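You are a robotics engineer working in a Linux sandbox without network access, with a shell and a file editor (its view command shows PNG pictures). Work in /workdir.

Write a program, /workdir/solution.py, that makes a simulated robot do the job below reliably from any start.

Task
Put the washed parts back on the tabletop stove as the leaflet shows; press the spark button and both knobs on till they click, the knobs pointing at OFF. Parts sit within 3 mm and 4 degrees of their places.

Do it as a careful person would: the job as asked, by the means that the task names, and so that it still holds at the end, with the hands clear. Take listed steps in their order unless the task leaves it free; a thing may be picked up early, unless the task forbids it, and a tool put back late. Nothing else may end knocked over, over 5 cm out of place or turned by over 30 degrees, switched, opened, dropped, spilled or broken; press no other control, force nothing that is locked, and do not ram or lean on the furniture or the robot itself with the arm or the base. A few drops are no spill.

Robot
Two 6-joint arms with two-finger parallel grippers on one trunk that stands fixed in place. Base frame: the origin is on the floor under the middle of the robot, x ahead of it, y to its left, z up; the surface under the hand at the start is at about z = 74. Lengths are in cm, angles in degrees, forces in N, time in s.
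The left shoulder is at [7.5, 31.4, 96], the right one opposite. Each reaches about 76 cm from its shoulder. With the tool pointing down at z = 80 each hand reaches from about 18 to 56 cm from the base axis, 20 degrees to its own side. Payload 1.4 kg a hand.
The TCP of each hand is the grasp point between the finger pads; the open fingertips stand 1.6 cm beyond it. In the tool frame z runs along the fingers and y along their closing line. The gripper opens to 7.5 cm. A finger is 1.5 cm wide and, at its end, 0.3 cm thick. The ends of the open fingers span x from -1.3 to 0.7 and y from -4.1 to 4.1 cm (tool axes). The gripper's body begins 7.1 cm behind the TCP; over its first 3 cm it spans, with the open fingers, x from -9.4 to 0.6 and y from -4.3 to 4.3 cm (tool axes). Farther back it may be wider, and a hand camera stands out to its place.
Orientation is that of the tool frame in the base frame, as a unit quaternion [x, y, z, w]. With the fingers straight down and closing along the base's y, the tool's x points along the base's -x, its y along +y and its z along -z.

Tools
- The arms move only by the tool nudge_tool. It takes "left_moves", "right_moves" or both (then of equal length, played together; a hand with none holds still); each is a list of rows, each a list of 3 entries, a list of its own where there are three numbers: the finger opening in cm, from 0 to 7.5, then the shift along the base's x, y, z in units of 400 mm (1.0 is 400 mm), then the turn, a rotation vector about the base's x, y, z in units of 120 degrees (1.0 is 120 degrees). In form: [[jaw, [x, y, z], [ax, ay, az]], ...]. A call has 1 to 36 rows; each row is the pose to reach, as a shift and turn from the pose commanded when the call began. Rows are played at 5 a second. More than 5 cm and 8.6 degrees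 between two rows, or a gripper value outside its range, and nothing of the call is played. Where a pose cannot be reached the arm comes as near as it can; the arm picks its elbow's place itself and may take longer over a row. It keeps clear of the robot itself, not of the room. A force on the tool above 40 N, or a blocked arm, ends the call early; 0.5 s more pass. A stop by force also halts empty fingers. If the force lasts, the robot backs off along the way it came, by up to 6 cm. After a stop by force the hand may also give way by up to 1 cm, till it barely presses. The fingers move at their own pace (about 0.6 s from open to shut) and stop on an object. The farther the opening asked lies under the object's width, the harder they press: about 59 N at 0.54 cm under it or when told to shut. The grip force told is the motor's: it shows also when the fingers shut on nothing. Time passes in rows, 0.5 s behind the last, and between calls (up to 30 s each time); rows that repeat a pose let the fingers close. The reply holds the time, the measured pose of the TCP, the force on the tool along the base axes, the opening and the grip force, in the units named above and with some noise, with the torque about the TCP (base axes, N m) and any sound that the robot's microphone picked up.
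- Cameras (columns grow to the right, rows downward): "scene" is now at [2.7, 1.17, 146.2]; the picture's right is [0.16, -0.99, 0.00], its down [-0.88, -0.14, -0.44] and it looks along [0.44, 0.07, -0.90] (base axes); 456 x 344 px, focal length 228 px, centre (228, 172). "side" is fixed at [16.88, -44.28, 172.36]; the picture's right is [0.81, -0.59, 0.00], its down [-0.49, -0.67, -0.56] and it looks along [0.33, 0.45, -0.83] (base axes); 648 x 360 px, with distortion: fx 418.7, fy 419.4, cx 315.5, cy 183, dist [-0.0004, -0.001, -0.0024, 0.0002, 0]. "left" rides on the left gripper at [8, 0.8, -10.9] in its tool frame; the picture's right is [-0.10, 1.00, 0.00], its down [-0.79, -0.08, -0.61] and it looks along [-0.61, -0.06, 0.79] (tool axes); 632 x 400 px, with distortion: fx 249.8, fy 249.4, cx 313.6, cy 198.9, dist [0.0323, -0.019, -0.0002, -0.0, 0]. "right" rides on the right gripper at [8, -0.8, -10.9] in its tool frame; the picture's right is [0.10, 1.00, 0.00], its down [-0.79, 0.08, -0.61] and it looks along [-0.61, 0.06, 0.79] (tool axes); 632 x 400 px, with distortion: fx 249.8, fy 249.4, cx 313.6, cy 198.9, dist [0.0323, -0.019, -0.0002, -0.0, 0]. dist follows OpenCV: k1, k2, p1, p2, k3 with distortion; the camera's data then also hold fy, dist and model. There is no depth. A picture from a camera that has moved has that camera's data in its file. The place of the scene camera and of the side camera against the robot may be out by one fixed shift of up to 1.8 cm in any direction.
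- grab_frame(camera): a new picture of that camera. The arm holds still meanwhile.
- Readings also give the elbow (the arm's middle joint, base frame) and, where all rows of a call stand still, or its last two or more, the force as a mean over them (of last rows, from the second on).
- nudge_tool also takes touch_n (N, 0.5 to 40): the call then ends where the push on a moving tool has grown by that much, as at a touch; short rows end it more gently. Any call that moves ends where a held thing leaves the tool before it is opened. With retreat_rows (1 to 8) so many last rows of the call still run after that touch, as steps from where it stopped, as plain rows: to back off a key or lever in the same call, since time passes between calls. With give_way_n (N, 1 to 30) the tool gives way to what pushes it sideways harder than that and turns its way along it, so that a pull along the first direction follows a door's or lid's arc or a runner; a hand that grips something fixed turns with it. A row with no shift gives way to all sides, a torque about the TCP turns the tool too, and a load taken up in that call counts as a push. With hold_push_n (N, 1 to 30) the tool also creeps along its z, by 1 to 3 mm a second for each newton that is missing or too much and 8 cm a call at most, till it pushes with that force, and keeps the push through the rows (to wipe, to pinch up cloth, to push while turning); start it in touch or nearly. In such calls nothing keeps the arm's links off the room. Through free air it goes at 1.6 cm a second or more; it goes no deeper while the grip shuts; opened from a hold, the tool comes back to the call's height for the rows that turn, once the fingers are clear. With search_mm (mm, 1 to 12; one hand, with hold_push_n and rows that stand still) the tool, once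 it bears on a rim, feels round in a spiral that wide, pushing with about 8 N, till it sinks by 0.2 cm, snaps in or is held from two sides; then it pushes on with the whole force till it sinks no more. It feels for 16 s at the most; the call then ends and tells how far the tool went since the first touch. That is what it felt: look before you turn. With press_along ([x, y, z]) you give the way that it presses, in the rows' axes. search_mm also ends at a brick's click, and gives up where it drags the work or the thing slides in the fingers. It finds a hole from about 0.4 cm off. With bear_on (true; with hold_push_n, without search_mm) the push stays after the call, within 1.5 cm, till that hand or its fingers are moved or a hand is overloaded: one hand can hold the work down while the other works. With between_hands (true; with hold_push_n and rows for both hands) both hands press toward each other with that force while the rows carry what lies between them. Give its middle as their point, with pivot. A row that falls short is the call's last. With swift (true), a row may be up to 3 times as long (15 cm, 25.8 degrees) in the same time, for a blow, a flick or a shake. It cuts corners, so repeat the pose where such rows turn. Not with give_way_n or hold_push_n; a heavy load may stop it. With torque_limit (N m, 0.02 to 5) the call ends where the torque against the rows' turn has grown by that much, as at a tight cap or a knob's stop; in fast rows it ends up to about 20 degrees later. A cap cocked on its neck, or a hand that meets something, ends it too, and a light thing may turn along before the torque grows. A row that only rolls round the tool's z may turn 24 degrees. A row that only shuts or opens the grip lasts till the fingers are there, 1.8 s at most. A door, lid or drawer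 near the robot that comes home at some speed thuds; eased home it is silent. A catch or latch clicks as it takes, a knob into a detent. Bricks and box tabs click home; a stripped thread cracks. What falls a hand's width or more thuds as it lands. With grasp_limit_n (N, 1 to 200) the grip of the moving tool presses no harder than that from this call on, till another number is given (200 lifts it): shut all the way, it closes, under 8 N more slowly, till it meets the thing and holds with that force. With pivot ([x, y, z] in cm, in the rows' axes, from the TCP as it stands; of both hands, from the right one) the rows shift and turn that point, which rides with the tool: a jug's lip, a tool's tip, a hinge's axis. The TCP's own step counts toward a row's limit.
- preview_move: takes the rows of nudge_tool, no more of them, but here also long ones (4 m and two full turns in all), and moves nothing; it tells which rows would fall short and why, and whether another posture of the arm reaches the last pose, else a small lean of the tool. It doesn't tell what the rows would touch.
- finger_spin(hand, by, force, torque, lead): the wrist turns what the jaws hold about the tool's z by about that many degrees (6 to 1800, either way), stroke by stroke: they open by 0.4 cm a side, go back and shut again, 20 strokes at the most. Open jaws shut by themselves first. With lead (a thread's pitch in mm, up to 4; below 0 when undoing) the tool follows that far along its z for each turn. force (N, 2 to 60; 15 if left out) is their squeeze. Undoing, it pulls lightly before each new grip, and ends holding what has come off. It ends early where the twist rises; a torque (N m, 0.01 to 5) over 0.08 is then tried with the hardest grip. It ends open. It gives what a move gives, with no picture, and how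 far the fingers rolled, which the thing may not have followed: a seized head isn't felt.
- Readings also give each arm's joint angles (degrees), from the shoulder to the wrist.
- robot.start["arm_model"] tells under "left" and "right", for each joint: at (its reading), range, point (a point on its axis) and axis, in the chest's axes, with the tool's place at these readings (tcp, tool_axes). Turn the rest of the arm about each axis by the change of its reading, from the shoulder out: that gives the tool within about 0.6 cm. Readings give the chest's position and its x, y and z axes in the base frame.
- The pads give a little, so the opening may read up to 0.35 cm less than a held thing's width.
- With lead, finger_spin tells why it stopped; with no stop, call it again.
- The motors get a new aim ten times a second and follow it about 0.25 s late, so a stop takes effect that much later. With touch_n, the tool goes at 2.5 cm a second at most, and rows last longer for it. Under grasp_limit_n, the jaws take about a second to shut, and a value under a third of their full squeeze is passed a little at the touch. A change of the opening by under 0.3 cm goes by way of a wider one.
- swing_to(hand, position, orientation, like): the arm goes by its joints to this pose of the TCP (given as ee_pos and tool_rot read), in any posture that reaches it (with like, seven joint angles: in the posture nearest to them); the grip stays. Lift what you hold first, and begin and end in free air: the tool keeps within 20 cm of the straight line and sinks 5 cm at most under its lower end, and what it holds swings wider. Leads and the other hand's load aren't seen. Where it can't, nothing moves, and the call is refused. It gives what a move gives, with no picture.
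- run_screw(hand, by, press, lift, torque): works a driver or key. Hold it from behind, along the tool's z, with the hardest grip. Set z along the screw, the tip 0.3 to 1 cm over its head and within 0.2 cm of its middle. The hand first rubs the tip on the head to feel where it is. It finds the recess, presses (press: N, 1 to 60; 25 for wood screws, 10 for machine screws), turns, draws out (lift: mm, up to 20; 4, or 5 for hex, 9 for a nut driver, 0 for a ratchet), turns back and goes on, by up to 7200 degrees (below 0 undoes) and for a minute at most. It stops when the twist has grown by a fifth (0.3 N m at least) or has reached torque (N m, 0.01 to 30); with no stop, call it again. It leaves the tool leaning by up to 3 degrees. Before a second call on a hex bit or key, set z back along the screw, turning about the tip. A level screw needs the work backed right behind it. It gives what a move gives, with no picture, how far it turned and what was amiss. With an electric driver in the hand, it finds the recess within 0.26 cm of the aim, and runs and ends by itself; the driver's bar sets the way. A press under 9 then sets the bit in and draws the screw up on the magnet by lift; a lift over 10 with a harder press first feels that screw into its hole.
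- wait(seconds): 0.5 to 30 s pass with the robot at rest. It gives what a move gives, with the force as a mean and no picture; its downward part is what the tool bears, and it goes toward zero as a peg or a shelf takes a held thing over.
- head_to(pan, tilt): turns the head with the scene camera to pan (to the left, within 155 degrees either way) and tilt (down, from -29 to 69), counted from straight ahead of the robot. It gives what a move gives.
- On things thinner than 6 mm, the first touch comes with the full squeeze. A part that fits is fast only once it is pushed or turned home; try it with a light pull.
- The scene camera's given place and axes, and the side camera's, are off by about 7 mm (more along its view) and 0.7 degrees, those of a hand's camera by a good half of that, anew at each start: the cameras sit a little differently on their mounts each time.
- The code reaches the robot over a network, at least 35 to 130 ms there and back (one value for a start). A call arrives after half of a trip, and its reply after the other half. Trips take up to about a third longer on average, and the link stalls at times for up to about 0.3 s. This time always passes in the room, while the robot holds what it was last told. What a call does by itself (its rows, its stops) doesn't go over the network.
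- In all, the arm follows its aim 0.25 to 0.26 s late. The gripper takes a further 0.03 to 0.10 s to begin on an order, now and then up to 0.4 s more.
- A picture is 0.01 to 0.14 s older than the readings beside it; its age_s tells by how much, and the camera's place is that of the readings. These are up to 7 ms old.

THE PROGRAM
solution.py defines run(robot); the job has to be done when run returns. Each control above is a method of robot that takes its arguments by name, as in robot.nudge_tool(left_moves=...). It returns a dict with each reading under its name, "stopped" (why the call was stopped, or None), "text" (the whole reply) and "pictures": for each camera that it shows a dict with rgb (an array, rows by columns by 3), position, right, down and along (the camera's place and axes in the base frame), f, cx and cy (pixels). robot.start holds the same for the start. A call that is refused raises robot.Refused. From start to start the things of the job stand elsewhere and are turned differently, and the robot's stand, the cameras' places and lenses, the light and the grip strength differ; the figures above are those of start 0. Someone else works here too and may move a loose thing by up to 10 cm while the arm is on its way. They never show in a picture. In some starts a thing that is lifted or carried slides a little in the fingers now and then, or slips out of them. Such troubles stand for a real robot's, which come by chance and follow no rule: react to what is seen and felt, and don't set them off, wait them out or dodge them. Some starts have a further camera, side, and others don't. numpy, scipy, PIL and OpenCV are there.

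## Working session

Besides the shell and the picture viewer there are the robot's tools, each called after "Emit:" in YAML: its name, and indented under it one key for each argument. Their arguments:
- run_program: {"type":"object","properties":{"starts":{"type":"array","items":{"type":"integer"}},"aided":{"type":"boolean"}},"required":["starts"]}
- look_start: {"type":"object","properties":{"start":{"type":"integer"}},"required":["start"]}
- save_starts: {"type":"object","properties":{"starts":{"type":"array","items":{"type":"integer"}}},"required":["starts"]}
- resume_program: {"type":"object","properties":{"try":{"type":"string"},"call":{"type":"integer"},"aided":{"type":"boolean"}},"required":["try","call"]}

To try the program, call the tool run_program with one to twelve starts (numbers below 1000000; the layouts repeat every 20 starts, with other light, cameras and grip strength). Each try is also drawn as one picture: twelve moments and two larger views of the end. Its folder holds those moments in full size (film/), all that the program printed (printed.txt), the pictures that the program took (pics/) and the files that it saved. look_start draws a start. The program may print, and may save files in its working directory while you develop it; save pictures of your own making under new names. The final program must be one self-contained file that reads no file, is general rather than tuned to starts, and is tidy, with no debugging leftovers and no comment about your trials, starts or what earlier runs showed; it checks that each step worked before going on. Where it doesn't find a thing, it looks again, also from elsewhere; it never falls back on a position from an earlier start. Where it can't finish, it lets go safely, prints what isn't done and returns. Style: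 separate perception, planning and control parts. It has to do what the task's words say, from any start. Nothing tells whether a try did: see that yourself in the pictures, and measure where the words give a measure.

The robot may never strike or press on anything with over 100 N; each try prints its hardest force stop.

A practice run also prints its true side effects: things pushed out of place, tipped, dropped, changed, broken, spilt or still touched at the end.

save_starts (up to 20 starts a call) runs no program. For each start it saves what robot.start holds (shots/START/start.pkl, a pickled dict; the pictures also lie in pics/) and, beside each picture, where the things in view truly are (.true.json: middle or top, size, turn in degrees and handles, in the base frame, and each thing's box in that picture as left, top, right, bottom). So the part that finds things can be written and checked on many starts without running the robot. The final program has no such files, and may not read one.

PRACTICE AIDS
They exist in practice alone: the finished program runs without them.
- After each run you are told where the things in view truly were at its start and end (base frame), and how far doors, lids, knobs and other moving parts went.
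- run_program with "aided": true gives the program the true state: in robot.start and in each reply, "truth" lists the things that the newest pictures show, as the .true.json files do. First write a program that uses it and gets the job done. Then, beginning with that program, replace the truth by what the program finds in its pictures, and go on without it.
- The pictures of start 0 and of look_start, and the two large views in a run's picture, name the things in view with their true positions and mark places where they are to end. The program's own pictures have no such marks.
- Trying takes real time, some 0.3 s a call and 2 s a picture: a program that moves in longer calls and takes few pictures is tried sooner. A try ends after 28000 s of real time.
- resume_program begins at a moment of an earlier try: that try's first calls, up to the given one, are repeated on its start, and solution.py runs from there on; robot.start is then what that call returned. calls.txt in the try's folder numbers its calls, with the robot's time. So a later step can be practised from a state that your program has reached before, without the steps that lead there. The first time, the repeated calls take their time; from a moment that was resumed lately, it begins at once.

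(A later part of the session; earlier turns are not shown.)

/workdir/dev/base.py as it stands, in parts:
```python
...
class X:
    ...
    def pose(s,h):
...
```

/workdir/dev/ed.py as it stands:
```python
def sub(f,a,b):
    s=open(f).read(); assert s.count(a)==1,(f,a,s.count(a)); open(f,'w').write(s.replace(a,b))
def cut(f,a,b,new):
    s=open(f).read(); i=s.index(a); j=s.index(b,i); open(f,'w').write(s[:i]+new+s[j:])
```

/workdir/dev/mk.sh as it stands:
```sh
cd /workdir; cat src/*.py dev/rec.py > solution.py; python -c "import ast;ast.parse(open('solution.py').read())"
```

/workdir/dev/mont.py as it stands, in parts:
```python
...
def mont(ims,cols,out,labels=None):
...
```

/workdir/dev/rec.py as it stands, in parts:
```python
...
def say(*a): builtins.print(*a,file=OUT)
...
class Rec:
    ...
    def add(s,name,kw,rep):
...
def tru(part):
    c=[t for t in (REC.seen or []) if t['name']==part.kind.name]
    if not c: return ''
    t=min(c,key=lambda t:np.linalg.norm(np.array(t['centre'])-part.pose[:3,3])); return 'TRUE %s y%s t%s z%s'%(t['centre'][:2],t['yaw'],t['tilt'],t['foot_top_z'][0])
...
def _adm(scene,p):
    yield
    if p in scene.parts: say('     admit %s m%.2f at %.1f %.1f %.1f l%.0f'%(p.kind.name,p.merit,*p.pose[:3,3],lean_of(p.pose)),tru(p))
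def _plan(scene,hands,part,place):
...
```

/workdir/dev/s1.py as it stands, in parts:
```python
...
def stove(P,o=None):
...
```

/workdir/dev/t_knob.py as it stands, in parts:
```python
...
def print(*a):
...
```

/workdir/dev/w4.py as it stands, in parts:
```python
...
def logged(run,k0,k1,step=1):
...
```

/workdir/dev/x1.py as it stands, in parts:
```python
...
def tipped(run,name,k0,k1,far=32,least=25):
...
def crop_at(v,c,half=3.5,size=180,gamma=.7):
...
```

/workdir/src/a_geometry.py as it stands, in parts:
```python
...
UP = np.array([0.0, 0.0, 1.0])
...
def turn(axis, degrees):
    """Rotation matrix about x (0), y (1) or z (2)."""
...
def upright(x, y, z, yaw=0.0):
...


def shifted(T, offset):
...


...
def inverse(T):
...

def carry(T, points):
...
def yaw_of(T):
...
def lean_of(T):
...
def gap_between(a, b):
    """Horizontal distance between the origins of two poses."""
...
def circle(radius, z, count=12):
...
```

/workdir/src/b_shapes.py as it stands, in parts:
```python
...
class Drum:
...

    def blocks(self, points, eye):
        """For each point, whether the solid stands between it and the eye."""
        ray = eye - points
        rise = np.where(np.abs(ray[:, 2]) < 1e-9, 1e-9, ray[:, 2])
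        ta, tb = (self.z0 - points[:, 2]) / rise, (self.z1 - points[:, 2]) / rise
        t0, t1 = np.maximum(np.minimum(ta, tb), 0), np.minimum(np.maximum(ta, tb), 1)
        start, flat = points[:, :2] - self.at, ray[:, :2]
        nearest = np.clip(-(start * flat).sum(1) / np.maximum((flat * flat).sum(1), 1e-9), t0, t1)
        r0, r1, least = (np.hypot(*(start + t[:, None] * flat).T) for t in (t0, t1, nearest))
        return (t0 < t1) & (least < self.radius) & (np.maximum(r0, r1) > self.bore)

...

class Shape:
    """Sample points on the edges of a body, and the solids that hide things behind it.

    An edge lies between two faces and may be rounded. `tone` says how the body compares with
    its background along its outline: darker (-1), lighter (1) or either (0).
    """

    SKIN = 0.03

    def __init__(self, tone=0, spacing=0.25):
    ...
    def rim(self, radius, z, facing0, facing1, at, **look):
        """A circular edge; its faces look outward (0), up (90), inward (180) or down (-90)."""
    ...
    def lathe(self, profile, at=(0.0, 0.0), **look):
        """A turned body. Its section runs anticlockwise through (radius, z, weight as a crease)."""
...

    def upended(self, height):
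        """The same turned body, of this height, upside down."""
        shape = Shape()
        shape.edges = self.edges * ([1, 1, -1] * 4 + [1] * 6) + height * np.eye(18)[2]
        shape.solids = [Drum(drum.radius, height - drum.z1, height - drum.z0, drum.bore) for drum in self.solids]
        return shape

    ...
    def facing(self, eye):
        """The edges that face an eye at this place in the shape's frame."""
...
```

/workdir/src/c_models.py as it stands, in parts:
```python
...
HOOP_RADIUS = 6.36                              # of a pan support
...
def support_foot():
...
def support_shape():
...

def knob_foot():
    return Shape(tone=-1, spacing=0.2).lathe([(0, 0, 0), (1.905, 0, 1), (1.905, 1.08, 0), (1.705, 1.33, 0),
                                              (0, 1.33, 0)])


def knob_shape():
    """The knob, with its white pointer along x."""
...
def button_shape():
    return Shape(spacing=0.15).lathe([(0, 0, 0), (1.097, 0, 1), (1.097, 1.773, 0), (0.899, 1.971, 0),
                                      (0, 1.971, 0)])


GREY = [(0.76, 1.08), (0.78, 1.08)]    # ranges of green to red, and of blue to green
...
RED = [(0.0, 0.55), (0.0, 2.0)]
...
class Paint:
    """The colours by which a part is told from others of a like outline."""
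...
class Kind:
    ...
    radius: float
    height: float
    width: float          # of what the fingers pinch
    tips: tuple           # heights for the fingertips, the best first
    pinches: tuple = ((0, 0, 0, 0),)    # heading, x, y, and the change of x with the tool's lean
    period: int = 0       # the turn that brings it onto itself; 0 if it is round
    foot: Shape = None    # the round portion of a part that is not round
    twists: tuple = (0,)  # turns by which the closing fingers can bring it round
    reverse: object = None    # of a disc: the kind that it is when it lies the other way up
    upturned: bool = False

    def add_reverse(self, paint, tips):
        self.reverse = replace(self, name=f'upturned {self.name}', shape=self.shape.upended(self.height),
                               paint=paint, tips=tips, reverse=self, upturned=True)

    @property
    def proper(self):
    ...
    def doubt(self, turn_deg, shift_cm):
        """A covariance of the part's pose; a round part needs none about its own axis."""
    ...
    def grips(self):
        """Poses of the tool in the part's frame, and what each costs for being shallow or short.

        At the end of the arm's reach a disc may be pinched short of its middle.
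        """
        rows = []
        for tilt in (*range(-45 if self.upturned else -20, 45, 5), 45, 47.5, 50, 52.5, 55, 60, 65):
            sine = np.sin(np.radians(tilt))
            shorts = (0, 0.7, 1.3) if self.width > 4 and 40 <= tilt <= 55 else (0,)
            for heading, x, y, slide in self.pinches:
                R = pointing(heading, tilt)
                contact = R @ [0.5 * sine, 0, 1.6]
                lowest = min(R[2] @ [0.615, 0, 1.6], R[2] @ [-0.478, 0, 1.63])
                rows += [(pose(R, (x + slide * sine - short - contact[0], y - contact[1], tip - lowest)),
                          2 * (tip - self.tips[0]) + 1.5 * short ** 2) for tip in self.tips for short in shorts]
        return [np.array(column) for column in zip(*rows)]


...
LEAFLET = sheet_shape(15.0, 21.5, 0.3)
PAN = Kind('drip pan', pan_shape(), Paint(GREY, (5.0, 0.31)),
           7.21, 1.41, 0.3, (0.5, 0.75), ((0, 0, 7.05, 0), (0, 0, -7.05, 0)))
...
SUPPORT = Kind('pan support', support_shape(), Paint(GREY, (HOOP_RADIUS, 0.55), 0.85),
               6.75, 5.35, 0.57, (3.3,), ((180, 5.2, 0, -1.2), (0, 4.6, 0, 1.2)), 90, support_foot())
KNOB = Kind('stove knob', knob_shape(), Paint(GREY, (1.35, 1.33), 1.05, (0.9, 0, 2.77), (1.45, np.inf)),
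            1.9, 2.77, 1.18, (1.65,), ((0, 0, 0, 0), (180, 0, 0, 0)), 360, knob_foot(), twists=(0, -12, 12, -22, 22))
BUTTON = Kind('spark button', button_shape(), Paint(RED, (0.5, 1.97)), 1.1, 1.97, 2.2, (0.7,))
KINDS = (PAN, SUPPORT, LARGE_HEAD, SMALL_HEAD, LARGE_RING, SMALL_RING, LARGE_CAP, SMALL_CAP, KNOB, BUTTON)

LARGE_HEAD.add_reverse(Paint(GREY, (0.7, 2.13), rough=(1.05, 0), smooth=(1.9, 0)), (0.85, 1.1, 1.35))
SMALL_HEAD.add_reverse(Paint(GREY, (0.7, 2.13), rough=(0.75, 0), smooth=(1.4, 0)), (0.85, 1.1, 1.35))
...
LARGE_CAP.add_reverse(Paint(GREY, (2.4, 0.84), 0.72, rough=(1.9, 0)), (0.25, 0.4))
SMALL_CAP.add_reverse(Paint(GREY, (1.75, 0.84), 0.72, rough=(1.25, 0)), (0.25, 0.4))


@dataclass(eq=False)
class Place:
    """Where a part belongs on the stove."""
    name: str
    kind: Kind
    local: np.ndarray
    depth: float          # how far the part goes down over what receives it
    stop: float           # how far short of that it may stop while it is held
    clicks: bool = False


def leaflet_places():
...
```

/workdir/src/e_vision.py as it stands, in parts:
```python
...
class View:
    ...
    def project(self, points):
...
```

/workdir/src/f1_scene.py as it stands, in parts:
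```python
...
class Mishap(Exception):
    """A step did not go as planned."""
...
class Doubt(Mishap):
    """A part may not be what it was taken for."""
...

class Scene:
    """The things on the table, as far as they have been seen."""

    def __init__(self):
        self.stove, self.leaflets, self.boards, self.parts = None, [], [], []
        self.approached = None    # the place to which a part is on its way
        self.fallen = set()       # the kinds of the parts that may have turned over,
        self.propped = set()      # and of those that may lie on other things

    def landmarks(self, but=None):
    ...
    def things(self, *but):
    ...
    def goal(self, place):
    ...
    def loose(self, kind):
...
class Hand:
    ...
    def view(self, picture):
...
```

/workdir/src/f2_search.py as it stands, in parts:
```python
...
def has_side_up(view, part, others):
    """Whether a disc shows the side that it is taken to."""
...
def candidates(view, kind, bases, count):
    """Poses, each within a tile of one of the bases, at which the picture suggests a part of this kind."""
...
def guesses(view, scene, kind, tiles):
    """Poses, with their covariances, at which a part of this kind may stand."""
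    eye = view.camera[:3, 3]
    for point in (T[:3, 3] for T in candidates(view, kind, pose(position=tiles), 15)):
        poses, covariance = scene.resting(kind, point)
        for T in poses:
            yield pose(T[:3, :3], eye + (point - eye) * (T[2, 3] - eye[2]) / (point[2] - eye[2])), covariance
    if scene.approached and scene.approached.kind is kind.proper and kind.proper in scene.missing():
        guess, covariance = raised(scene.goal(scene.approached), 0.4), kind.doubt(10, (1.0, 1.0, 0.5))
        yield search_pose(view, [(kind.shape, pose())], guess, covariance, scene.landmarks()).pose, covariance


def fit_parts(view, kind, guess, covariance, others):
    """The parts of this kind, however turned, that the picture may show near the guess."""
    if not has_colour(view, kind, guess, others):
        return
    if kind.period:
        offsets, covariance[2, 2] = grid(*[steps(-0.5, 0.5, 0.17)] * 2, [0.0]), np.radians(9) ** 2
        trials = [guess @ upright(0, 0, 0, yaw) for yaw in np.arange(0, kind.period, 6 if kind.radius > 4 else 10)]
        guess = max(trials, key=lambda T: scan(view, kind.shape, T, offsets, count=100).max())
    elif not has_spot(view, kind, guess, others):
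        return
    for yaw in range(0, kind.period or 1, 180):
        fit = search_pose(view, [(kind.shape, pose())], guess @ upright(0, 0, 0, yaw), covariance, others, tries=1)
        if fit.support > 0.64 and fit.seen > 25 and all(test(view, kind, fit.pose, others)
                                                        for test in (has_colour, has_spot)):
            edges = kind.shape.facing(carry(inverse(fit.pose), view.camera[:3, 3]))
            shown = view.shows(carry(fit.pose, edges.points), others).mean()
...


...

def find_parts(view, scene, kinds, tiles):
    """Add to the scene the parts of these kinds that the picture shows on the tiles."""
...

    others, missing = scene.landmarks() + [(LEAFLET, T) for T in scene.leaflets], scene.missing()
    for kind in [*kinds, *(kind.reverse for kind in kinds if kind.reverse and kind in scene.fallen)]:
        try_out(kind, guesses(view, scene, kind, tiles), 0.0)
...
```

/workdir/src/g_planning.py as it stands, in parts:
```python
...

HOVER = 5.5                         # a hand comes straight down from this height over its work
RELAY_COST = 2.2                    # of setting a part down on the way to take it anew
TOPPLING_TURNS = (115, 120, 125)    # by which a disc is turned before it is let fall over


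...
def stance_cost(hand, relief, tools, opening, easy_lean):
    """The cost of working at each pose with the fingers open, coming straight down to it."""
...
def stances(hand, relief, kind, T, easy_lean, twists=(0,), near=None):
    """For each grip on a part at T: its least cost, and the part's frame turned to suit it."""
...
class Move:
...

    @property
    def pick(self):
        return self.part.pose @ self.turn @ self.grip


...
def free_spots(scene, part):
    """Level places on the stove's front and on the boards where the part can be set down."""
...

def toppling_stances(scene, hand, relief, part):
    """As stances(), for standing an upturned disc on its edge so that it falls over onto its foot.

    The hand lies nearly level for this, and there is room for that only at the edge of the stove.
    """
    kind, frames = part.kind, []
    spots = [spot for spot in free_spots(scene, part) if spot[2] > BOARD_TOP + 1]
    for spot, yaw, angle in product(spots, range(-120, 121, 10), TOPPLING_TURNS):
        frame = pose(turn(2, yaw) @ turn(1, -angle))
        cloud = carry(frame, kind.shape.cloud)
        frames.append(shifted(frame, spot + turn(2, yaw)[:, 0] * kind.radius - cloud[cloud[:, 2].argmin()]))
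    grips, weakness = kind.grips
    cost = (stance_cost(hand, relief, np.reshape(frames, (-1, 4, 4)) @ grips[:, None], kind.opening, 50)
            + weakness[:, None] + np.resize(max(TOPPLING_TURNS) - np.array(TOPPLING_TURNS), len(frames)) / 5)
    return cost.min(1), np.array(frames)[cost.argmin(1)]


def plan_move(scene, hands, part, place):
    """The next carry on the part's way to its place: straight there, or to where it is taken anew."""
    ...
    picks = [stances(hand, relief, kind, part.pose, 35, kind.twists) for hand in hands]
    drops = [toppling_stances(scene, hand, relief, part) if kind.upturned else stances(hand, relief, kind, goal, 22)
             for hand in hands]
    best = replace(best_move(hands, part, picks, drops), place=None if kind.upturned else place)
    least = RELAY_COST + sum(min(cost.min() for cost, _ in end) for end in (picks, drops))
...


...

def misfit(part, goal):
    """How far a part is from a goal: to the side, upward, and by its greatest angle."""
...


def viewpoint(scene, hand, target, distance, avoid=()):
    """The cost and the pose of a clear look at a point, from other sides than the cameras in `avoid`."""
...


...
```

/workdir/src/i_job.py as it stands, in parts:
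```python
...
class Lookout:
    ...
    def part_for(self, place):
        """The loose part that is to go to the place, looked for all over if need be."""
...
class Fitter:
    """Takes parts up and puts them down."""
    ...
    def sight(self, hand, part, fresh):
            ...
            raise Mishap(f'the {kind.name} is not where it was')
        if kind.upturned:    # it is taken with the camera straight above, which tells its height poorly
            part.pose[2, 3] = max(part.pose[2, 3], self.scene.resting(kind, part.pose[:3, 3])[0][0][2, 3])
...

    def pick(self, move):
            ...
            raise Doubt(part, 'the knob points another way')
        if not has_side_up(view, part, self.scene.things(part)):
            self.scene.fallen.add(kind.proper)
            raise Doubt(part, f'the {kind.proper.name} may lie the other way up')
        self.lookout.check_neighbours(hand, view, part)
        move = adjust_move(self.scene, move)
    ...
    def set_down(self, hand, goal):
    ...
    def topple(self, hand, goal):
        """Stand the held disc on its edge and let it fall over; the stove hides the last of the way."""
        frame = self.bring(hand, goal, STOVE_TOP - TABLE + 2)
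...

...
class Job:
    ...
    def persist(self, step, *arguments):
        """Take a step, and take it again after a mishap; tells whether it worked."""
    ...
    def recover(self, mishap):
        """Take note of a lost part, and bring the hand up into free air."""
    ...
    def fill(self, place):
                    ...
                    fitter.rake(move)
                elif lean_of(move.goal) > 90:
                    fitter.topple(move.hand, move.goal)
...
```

```bash
cd /workdir && python - <<'E'
exec(open('dev/ed.py').read())
f='src/b_shapes.py'
sub(f,'''class Shape:
''','''class Moved:
    """A solid that has been brought to another pose."""

    def __init__(self, solid, T):
        self.solid, self.T, self.back = solid, T, inverse(T)

    def blocks(self, points, eye):
        return self.solid.blocks(carry(self.back, points), carry(self.back, eye))

    def surface(self, spacing):
        return carry(self.T, self.solid.surface(spacing))


class Shape:
''')
cut(f,'    def upended(','    def blocks(self, points, eye):\n        hidden','''    def tipped(self, tilt, height, middle=0.0, spin=0.0):
        """The same body spun about z and tilted about y, with the point `middle` of its axis at this height."""
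        shape, T = Shape(), pose(turn(1, tilt), height * UP) @ upright(0, 0, -middle, spin)
        directions = self.edges[:, 3:12].reshape(-1, 3, 3) @ T[:3, :3].T
        shape.edges = np.c_[carry(T, self.edges[:, :3]), directions.reshape(-1, 9), self.edges[:, 12:]]
        shape.solids = [Moved(solid, T) for solid in self.solids]
        return shape

''')
f='src/c_models.py'
sub(f,'''    return Shape(tone=-1, spacing=0.2).lathe([(0, 0, 0), (1.905, 0, 1), (1.905, 1.08, 0), (1.705, 1.33, 0),
                                              (0, 1.33, 0)])
''','''    return with_socket(Shape(tone=-1, spacing=0.2).lathe([(0, 0, 0), (1.905, 0, 1), (1.905, 1.08, 0),
                                                          (1.705, 1.33, 0), (0, 1.33, 0)]))
''')
sub(f,'''def knob_foot():
''','''def with_socket(shape):
    return shape.rim(0.45, 0, -90, -90, (0, 0))


def knob_foot():
''')
sub(f,'''    return Shape(spacing=0.15).lathe([(0, 0, 0), (1.097, 0, 1), (1.097, 1.773, 0), (0.899, 1.971, 0),
                                      (0, 1.971, 0)])
''','''    return with_socket(Shape(spacing=0.15).lathe([(0, 0, 0), (1.097, 0, 1), (1.097, 1.773, 0), (0.899, 1.971, 0),
                                                  (0, 1.971, 0)]))


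def lying_button_shape():
    """The button on its side, where a seam tells its top from its foot."""
    return button_shape().rim(1.097, 1.18, 0, 0, (0, 0)).tipped(89, 1.09, 0.98)
''')
cut(f,'    reverse: object = None','    @property\n    def opening','''    falls: tuple = ()     # the kinds that it becomes by falling over;
    origin: object = None    # each of these has the upright kind as its origin,
    rightings: tuple = ()    # and falls back towards that if it is let go after one of these turns about y

    def add_fall(self, paint, tips, shape=None, rightings=(115, 120, 125), **changes):
        """Add a way to lie: upside down, unless a shape is given."""
        self.falls += (replace(self, name=f'overturned {self.name}', shape=shape or self.shape.tipped(180, self.height),
                               paint=paint, tips=tips, origin=self, rightings=rightings, **changes),)

    @property
    def proper(self):
        return self.origin or self

''')
sub(f,'-45 if self.upturned else','-45 if self.rightings else')
s=open(f).read().replace('.add_reverse(','.add_fall('); open(f,'w').write(s)
sub(f,'''rough=(1.25, 0)), (0.25, 0.4))
''','''rough=(1.25, 0)), (0.25, 0.4))
SUPPORT.add_fall(Paint(GREY, (HOOP_RADIUS, 5.2), 0.85), (4.3,), support_shape().tipped(180, 5.35, spin=45),
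                 (130, 140, 150), foot=support_foot().tipped(180, 5.35), width=0.78,
                 pinches=((0, 0, HOOP_RADIUS, 0), (0, 0, -HOOP_RADIUS, 0)))
KNOB.add_fall(Paint(GREY, (1.2, 2.77), 1.3), (1.5, 1.8), knob_foot().tipped(180, 2.77), (125, 135, 145),
              foot=None, width=3.8, period=0, pinches=BUTTON.pinches, twists=(0,))
KNOB.add_fall(Paint(GREY, (0.5, 1.8), 1.05), (1.0, 1.3), knob_shape().tipped(129, 1.82, 0.55, 90), (95, 105, 115),
              foot=None, width=3.8, height=3.65)
KNOB.add_fall(Paint(GREY, (0.5, 1.9), 1.05), (1.1, 1.4), knob_foot().tipped(90, 1.9, 0.55), (55, 65, 75),
              foot=None, width=3.8, height=3.8)
BUTTON.add_fall(Paint(RED, (0.75, 1.97)), BUTTON.tips, rightings=(80, 90))
BUTTON.add_fall(Paint(RED, (0.5, 1.1)), (0.4, 0.6), lying_button_shape(), (65, 75, 85),
                height=2.2, period=360, pinches=KNOB.pinches, twists=KNOB.twists)
''')
f='src/g_planning.py'
sub(f,'''HOVER = 5.5                         # a hand comes straight down from this height over its work
RELAY_COST = 2.2                    # of setting a part down on the way to take it anew
TOPPLING_TURNS = (115, 120, 125)    # by which a disc is turned before it is let fall over
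''','''HOVER = 5.5         # a hand comes straight down from this height over its work
RELAY_COST = 2.2    # of setting a part down on the way to take it anew
''')
cut(f,'def toppling_stances','def plan_move','''def toppling_stances(scene, hand, relief, part):
    """As stances(), for standing an overturned part on its edge so that it falls back onto its foot.

    The hand lies nearly level for this; with a small part there is room for that only at the edge of the stove.
    """
    kind, frames = part.kind, []
    spots = sorted(free_spots(scene, part), key=lambda spot: np.linalg.norm(spot - scene.stove[:3, 3]))
    for spot, yaw, angle in product(spots[:4], range(0, 360, 10), kind.rightings):
        frame = pose(turn(2, yaw) @ turn(1, -angle))
        cloud = carry(frame, kind.shape.cloud)
        frames.append(shifted(frame, spot + turn(2, yaw)[:, 0] * kind.radius - cloud[cloud[:, 2].argmin()]))
    grips, weakness = kind.grips
    cost = (stance_cost(hand, relief, np.reshape(frames, (-1, 4, 4)) @ grips[:, None], kind.opening, 50)
            + weakness[:, None] + np.resize(max(kind.rightings) - np.array(kind.rightings), len(frames)) / 5)
    return cost.min(1), np.array(frames)[cost.argmin(1)]


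''')
sub(f,'if kind.upturned else stances','if kind.rightings else stances')
sub(f,'None if kind.upturned else place','None if kind.rightings else place')
f='src/i_job.py'
sub(f,'if kind.upturned:    #','if kind.rightings:    #')
sub(f,'lean_of(move.goal) > 90','lean_of(move.goal) > 45')
sub(f,'Stand the held disc on','Stand the held part on')
f='src/f2_search.py'
sub(f,'(kind.reverse for kind in kinds if kind.reverse and kind in scene.fallen)','(fall for kind in kinds if kind in scene.fallen for fall in kind.falls)')
sub(f,'''    eye = view.camera[:3, 3]
    for point in (T[:3, 3] for T in candidates(view, kind, pose(position=tiles), 15)):
''','''    eye, yaws = view.camera[:3, 3], range(0, kind.period, 30) if kind.period and not kind.foot else [0]
    bases = np.concatenate([pose(turn(2, yaw), tiles) for yaw in yaws])
    for point in (T[:3, 3] for T in candidates(view, kind, bases, 15)):
''')
E
cat dev/ba.py | head -5
cat > dev/x2.py <<'E'
"""merits of all the ways to lie, on logged views of tipped knobs and buttons"""
exec(open('/workdir/dev/x1.py').read().split("if __name__")[0])
TAG={KNOB:'up',BUTTON:'up',SUPPORT:'up',**dict(zip(KNOB.falls,('180','129','90'))),**dict(zip(BUTTON.falls,('180','90'))),SUPPORT.falls[0]:'180'}
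def sightings(v,sc,proper,tiles):
    others=sc.landmarks()+[(LEAFLET,T) for T in sc.leaflets]
    return [p for kind in (proper,*proper.falls) for g,c in guesses(v,sc,kind,tiles) for p in fit_parts(v,kind,g,c,others)]
def draw(v,c,p,half=3.5):
    im,M=crop_at(v,c,half); im=im.copy()
    if p:
        e=p.kind.shape.facing(carry(inverse(p.pose),v.camera[:3,3])); u=(v.project(carry(p.pose,e.points))-M[:,2])/M[0,0]
        for x,y in u: cv2.circle(im,(int(x+.5),int(y+.5)),0,(0,255,255))
    return im
def study(cases,n=7,step=1,least=25):
    ims=[];lab=[]
    for run,name,k0,k1 in cases:
        S=list(tipped(run,name,k0,k1,least=least))[::step][:n]
        for k,v,sc,tiles,c,t in S:
            if not len(tiles): continue
            t0=time.time(); P=sorted(sightings(v,sc,BYNAME[name],tiles),key=lambda p:-p.merit); near=[p for p in P if np.hypot(*(p.pose[:3,3]-c)[:2])<2.5]
            best={}
            for p in near: best.setdefault((TAG[p.kind],bool(p.kind.period and p.pose[:3,0]@[q for q in near if q.kind is p.kind][0].pose[:3,0]<0)),p)
            print(run[9:],k,'t%d'%t['tilt'],' '.join('%s:%.2f/y%.0f'%(a[0],p.merit,yaw_of(p.pose)) for a,p in list(best.items())[:4]),'| far',' '.join('%s:%.2f'%(TAG[p.kind],p.merit) for p in [p for p in P if p not in near and p.kind.rightings][:2]),'%.0fs'%(time.time()-t0),flush=True)
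            ims.append(draw(v,c,near[0] if near else None)); lab.append('%s %d %s'%(run[9:],k,TAG[near[0].kind] if near else '-'))
    mont(ims,7,'/workdir/v/a.png',lab)
if __name__=='__main__':
    study([(r,n,k,k+40) for r,n,k in [('034_start1015','stove knob',90),('034_start1015','stove knob',300),('034_start20','stove knob',364),('034_start23','stove knob',60),('034_start21','spark button',255),('034_start23','spark button',302)]])
E
OMP_NUM_THREADS=1 python dev/x2.py
```

```text
"""development only: bundle adjustment of model dimensions from edges"""
import sys,os; sys.path.insert(0,'/workdir/dev')
from ld import *; from mont import mont
import glob
for f in sorted(glob.glob('/workdir/src/*.py')):
1015 93 t180 180:1.50/y0 | far 90:1.04 90:1.00 8s
1015 95 t180 180:1.24/y-0 | far 129:1.13 129:1.11 7s
1015 97 t180 180:1.16/y-0 90:1.10/y-150 | far 90:1.07 6s
1015 99 t180 180:1.48/y-0 | far  3s
1015 101 t180 180:1.48/y0 | far 90:0.78 90:0.77 6s
1015 104 t180 180:1.25/y-0 | far 129:1.05 129:1.04 8s
1015 107 t180 180:1.13/y-0 | far  3s
1015 302 t180 180:1.45/y-0 90:1.15/y-89 | far 90:1.12 90:1.11 6s
1015 304 t180 180:1.22/y0 129:1.08/y-26 90:1.03/y157 | far 180:1.21 180:1.16 6s
1015 308 t180 180:1.21/y0 90:1.16/y-119 | far 180:1.31 129:1.05 7s
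1015 310 t180 180:1.36/y-0 90:1.21/y-51 | far  1s
1015 312 t180  | far 90:1.10 90:1.10 6s
1015 316 t180 180:1.34/y-0 90:1.24/y-134 129:1.07/y37 | far 180:1.29 4s
1015 323 t180 180:1.31/y-0 | far 129:1.02 90:1.00 3s
20 366 t90 90:1.42/y-122 90:1.22/y58 | far  4s
20 368 t90 90:1.50/y-122 90:1.41/y58 | far 90:1.18 90:1.11 6s
20 370 t90 90:1.48/y-123 90:1.44/y57 129:1.06/y-104 | far 90:1.09 90:1.07 4s
20 374 t90 90:1.29/y-121 90:1.14/y59 129:1.13/y82 | far  3s
20 376 t90 90:1.24/y-121 90:1.02/y58 | far 90:0.91 3s
20 378 t90 90:1.40/y-122 90:1.37/y58 | far 90:1.06 90:1.06 6s
20 382 t90 90:1.50/y-122 90:1.47/y59 | far  4s
23 61 t129 129:1.47/y-37 | far 90:1.14 90:1.12 7s
23 63 t129 129:1.42/y-37 | far 90:1.17 90:1.09 7s
23 65 t129 129:1.18/y-36 | far 129:1.03 129:1.02 7s
23 67 t129  | far 90:0.94 2s
23 69 t129 129:1.53/y-36 | far 90:1.18 90:0.59 3s
23 71 t129 129:1.27/y-36 90:1.02/y-91 | far 90:1.06 90:1.02 7s
23 73 t129 129:1.29/y-36 | far  6s
21 256 t86 90:1.30/y147 90:1.26/y-33 up:1.05/y0 | far  2s
21 260 t86 90:1.35/y-122 up:1.25/y-1 90:1.21/y52 180:1.08/y-1 | far  3s
21 264 t86 90:1.27/y-123 90:1.24/y66 | far  1s
21 266 t86 90:1.43/y-123 90:1.29/y146 up:1.11/y0 180:1.06/y-0 | far  2s
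21 269 t86 90:1.24/y-31 90:1.12/y147 up:1.04/y-0 | far  1s
23 305 t88 90:1.34/y-12 90:1.34/y166 180:1.12/y-0 up:0.87/y-0 | far  1s
23 307 t88 90:1.60/y-103 90:1.57/y85 180:1.27/y-0 up:1.13/y0 | far  1s
23 309 t88 90:1.53/y-108 90:1.30/y62 | far  1s
23 311 t88 90:1.39/y-14 90:1.37/y168 up:1.11/y-0 | far  2s
23 314 t88 90:1.25/y167 90:1.23/y-12 up:1.11/y0 | far  1s
23 316 t88 90:1.61/y-103 90:1.58/y85 up:1.21/y-0 | far  1s
23 318 t88 90:1.44/y-104 up:1.39/y-0 90:1.24/y79 180:1.24/y0 | far  2s
```

View /workdir/v/a.png

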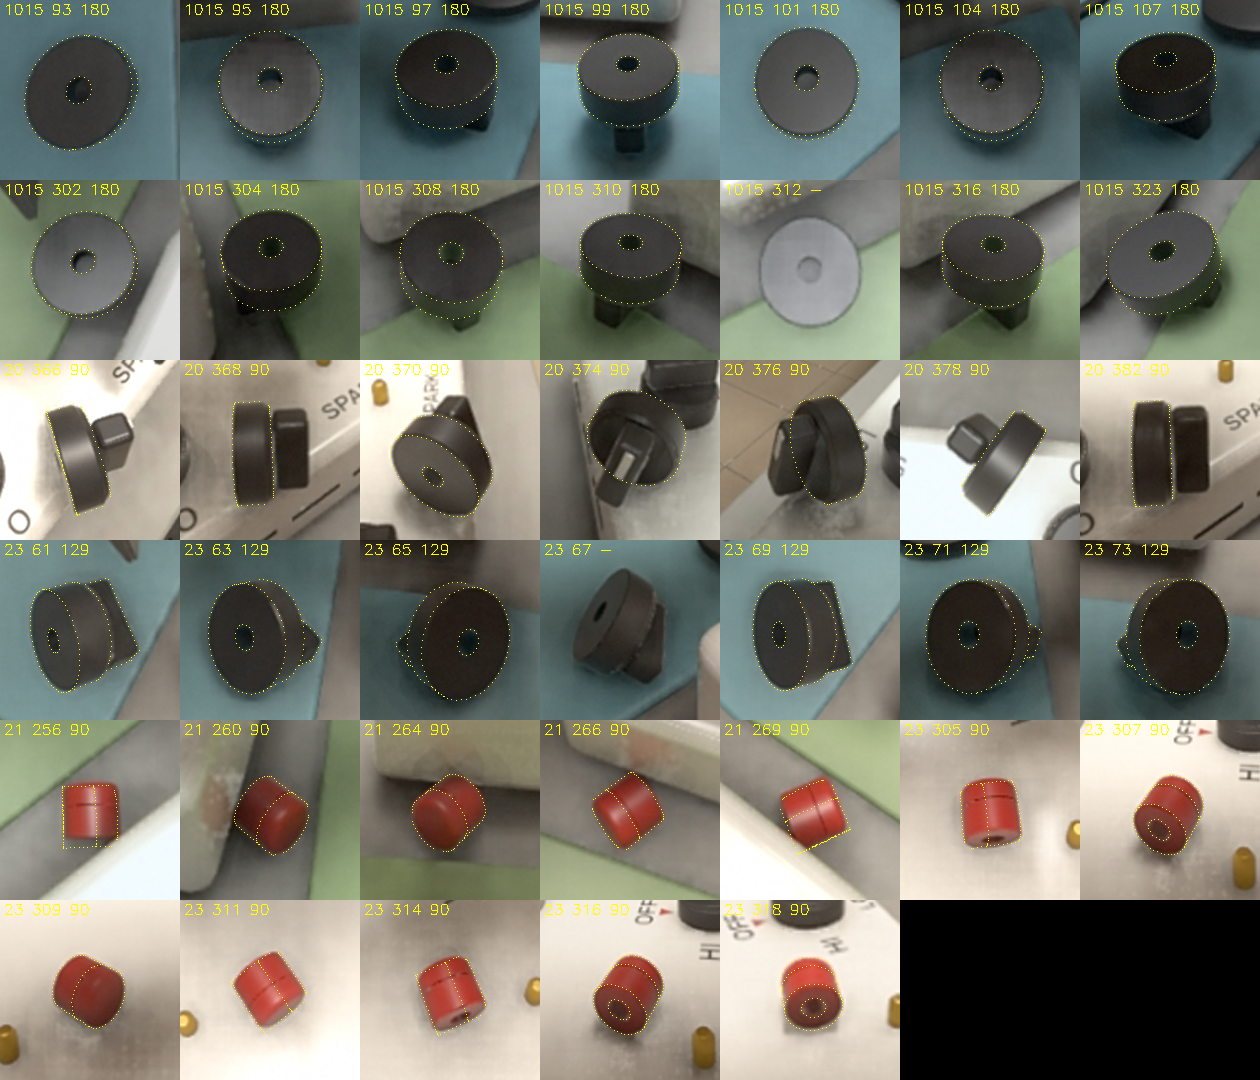

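```bash
cd /workdir && python - <<'E'
exec(open('dev/ed.py').read())
f='src/f2_search.py'
sub(f,'for yaw in range(0, kind.period or 1, 180):','for yaw in range(0, kind.period or 1, 90 if kind.proper is BUTTON else 180):')
E
ls -d runs/02[0-9]_*/log.pkl | cut -d/ -f2 | tr '\n' ' '
cat > dev/x3.py <<'E'
exec(open('/workdir/dev/x2.py').read().split("if __name__=='__main__':\n    study")[0])
study([(r,n,k,k+40) for r,n,k in [('034_start21','spark button',255),('034_start23','spark button',302)]])
study([('034_start%d'%s,'spark button',230,500) for s in (20,22,24)],n=7,step=4,least=-1)
E
OMP_NUM_THREADS=1 python dev/x3.py
```

```text
020_start22 020_start42 025_start130 025_start50 025_start90 029_start0 029_start2 21 256 t86 90:1.49/y-124 90:1.26/y-33 up:1.05/y0 | far  2s
21 260 t86 90:1.35/y-122 up:1.25/y-1 90:1.21/y52 180:1.08/y-1 | far  3s
21 264 t86 90:1.27/y-123 90:1.24/y66 | far  2s
21 266 t86 90:1.45/y-122 90:1.31/y147 up:1.11/y0 180:1.06/y-0 | far  2s
21 269 t86 90:1.48/y-122 90:1.24/y-31 up:1.04/y-0 | far  2s
23 305 t88 90:1.45/y-103 90:1.37/y76 180:1.12/y-0 up:0.87/y-0 | far  1s
23 307 t88 90:1.60/y-103 90:1.57/y85 180:1.27/y-0 up:1.13/y0 | far  1s
23 309 t88 90:1.53/y-108 90:1.30/y62 | far  1s
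23 311 t88 90:1.55/y-104 90:1.22/y77 up:1.11/y-0 | far  1s
23 314 t88 90:1.29/y-104 90:1.25/y76 up:1.11/y0 | far  1s
23 316 t88 90:1.61/y-103 90:1.58/y85 up:1.21/y-0 | far  1s
23 318 t88 90:1.44/y-104 up:1.39/y-0 90:1.24/y79 180:1.24/y0 | far  3s
20 245 t0  | far  1s
20 317 t0  | far  1s
20 395 t0 90:1.14/y-151 | far  2s
20 413 t0 up:1.59/y-0 180:1.26/y-0 90:1.22/y160 90:1.14/y-19 | far  2s
20 431 t0 up:1.53/y-0 180:1.30/y0 90:1.20/y-70 | far  2s
20 453 t0 180:1.38/y-0 90:1.28/y-80 | far  2s
20 473 t0 up:1.38/y0 180:1.19/y-0 | far  1s
24 230 t0 up:1.57/y-0 180:1.21/y0 90:1.16/y109 90:1.01/y-74 | far  1s
24 247 t0 up:1.58/y0 180:1.34/y0 90:1.30/y-101 90:1.25/y79 | far  2s
24 262 t0 up:1.58/y0 180:0.98/y0 90:0.95/y139 | far  1s
24 272 t0 up:1.58/y0 90:1.24/y141 90:1.14/y-39 180:1.04/y-0 | far  1s
24 290 t0 up:1.55/y0 180:1.35/y-0 | far  1s
24 310 t0 up:1.33/y0 | far  1s
```

View /workdir/v/a.png

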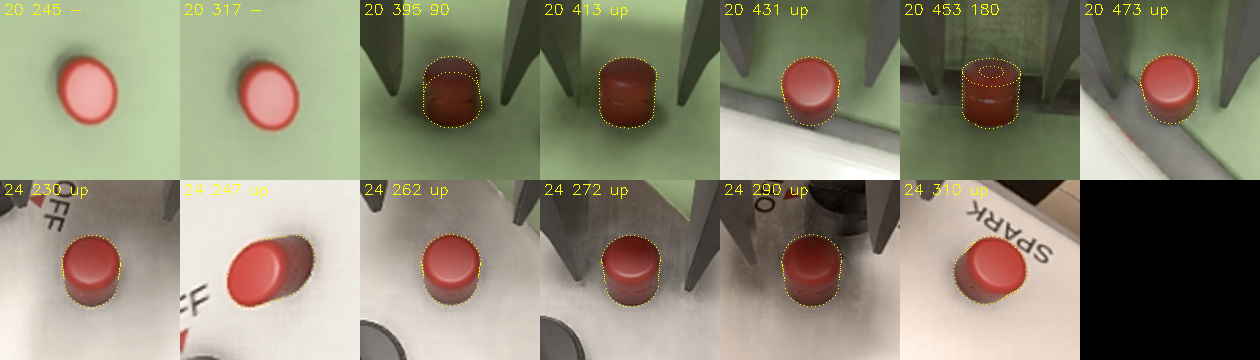

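```bash
cd /workdir && cat > dev/x4.py <<'E'
"""false sightings of tipped parts on the assembled stove"""
exec(open('/workdir/dev/x2.py').read().split("if __name__=='__main__':\n    study")[0])
ims=[];lab=[]
for run in sys.argv[2:]:
    n=0
    for k,d,v,sc,tiles,q,M in logged(run,200,900,2):
        if sum(bool(p.place) for p in sc.parts)<8 or q.max()<.15: continue
        n+=1
        for proper in (KNOB,SUPPORT):
            P=sorted([p for p in sightings(v,sc,proper,tiles[q>.15]) if p.kind.rightings and not any(gap_between(p.pose,o.pose)<2 and o.kind is proper for o in sc.parts)],key=lambda p:-p.merit)
            if P:
                p=P[0]; print(run,k,proper.name,TAG[p.kind],'%.2f'%p.merit,carry(inverse(sc.stove),p.pose[:3,3]).round(1),flush=True)
                ims.append(draw(v,p.pose[:3,3]+[0,0,1.5],p,proper.radius*1.8)); lab.append('%d %s %.2f'%(k,TAG[p.kind],p.merit))
    print(run,n,'views')
if ims: mont(ims[:21],7,'/workdir/v/%s.png'%sys.argv[1],lab[:21])
E
OMP_NUM_THREADS=1 python dev/x4.py b 020_start22 025_start130 > /tmp/o1 2>&1 & OMP_NUM_THREADS=1 python dev/x4.py c 020_start42 025_start50 > /tmp/o2 2>&1; wait; cat /tmp/o1 /tmp/o2
```

```text
020_start22 0 views
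025_start130 0 views
020_start42 0 views
025_start50 0 views
```

```bash
cd /workdir && python - <<'E'
exec(open('dev/ed.py').read())
f='src/c_models.py'
sub(f,"Paint(RED, (0.5, 1.97)), 1.1","Paint(RED, (0.7, 1.0)), 1.1")
sub(f,"BUTTON.add_fall(Paint(RED, (0.75, 1.97)), BUTTON.tips","BUTTON.add_fall(BUTTON.paint, BUTTON.tips")
sub(f,"BUTTON.add_fall(Paint(RED, (0.5, 1.1)), (0.4","BUTTON.add_fall(BUTTON.paint, (0.4")
f='src/f2_search.py'
sub(f,'''def find_parts(view''','''def lies_otherwise(view, part, others):
    """Whether the picture is better explained by another of the ways in which the part can lie."""
    def guess(kind):
        ray = carry(part.pose, part.kind.height / 2 * UP) - view.camera[:3, 3]
        return shifted(part.pose, ray * [1, 1, 0] / ray[2] * (kind.height - part.kind.height) / 2)

    def agrees(other):
        return other.kind is part.kind and misfit(other, part.pose)[2] < 30

    sightings = [sighting for kind in (part.kind.proper, *part.kind.proper.falls)
                 for sighting in fit_parts(view, kind, guess(kind), kind.doubt(0.7, (0.4, 0.4, 0.2)), others)
                 if has_side_up(view, sighting, others)]
    return not agrees(max(sightings, key=lambda other: other.merit + 0.02 * agrees(other), default=part))


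def find_parts(view''')
f='src/i_job.py'
sub(f,'''        if not has_side_up(view, part, self.scene.things(part)):
            self.scene.fallen.add(kind.proper)
            raise Doubt(part, f'the {kind.proper.name} may lie the other way up')
''','''        others, fallen = self.scene.things(part), kind.proper in self.scene.fallen
        if not has_side_up(view, part, others) or fallen and lies_otherwise(view, part, others):
            self.scene.fallen.add(kind.proper)
            raise Doubt(part, f'the {kind.proper.name} may lie another way up')
''')
# misfit belongs to perception now
s=open('src/g_planning.py').read(); i=s.index('def misfit('); j=s.index('def viewpoint('); m=s[i:j]; open('src/g_planning.py','w').write(s[:i]+s[j:])
sub('src/f1_scene.py','class Scene:\n',m+'class Scene:\n')
sub('dev/rec.py',"t['name']==part.kind.name]","t['name']==part.kind.proper.name]")
sub('dev/rec.py',"say('     admit %s m%.2f at %.1f %.1f %.1f l%.0f'%(p.kind.name,p.merit,*p.pose[:3,3],lean_of(p.pose)),tru(p))","say('     admit %s%s m%.2f at %.1f %.1f %.1f l%.0f y%.0f'%(p.kind.name,p.kind.rightings[-1:] or '',p.merit,*p.pose[:3,3],lean_of(p.pose),yaw_of(p.pose)),tru(p))")
E
cat > dev/t_tip.py <<'E'


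# development only: tip parts over on purpose before they are fitted
import random
ONLY=(SUPPORT,KNOB,BUTTON); TIP=(SUPPORT,KNOB,BUTTON)
RND=None
_op=Scene.open_places
Scene.open_places=lambda s:[p for p in _op(s) if p.kind in ONLY or p.kind is PAN and SUPPORT in ONLY]
def fake_topple(job,place,change,spin=0):
    sc,fit=job.scene,job.fitter
    for _ in range(4):
        part=job.lookout.part_for(place); kind=part.kind; fake=change(kind)
        if fake is None: return
        part.kind=fake; part.pose=part.pose@upright(0,0,0,spin); was=kind.proper in sc.fallen; sc.fallen.discard(kind.proper)
        try:
            move=plan_move(sc,job.driver.hands,part,place)
            if not np.isfinite(move.cost): raise Mishap('test: cannot tip')
            fit.pick(move)
            if lean_of(move.goal)>45:
                _topple(fit,move.hand,move.goal); report('test: tipped',kind,move.goal,sc); return
            fit.set_down(move.hand,move.goal)
        finally:
            part.kind=kind; part.pose=part.pose@upright(0,0,0,-spin)
            if was: sc.fallen.add(kind.proper)
def report(what,kind,goal,sc):
    c=[t for t in (REC.seen or []) if t['name']==kind.proper.name]
    t=min(c,key=lambda t:np.linalg.norm(np.array(t['centre'])-goal[:3,3])) if c else {}
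    print(what,kind.proper.name,kind.rightings[-1:],'by %.0f ->'%lean_of(goal),t.get('tilt'),'seen',[p.kind.rightings[-1:] for p in sc.loose(kind.proper) if gap_between(p.pose,goal)<9])
_topple=Fitter.topple
def topple(s,hand,goal):
    kind=hand.part.kind; _topple(s,hand,goal); report('righted',kind,goal,s.scene)
Fitter.topple=topple
_fill=Job.fill; _tipped=set()
def fill(job,place):
    global RND
    RND=RND or random.Random(round(job.scene.stove[0,3]*1000))
    kind=place.kind
    if kind in TIP and place not in _tipped:
        _tipped.add(place); r=RND.random()
        try:
            if kind is BUTTON:
                fake_topple(job,place,lambda k:replace(k,origin=k,rightings=(80,90)))
                if r<.4: fake_topple(job,place,lambda k:replace(k,rightings=(-85,-80)) if k is BUTTON.falls[1] else None)
            elif kind is KNOB and r<.25:
                fake_topple(job,place,lambda k:replace(k,origin=k,rightings=(85,90)))
            elif kind is KNOB:
                fake_topple(job,place,lambda k:replace(k,origin=k,rightings=(100,110,120),shape=k.shape.tipped(0,0,0,-90),width=3.8,tips=(.25,.4)),90)
                if r<.7: fake_topple(job,place,lambda k:replace(k,rightings=(-51,)) if k is KNOB.falls[1] else None)
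            elif kind is SUPPORT:
                fake_topple(job,place,lambda k:replace(k,origin=k,rightings=(130,140,150),shape=k.shape.tipped(0,0,0,-45),width=.78,tips=(.15,.25),pinches=k.falls[0].pinches),45)
            else:
                fake_topple(job,place,lambda k:replace(k,origin=k,rightings=(115,120,125)))
        except Mishap as e:
            print('in test:'); job.recover(e)
            if job.driver.active.part: job.persist(job.fitter.let_go,job.driver.active)
    return _fill(job,place)
Job.fill=fill
E
sh dev/mk.sh; cat dev/t_tip.py >> solution.py; echo 'ONLY=(KNOB,BUTTON)' >> solution.py
```

```text
(no output)
```

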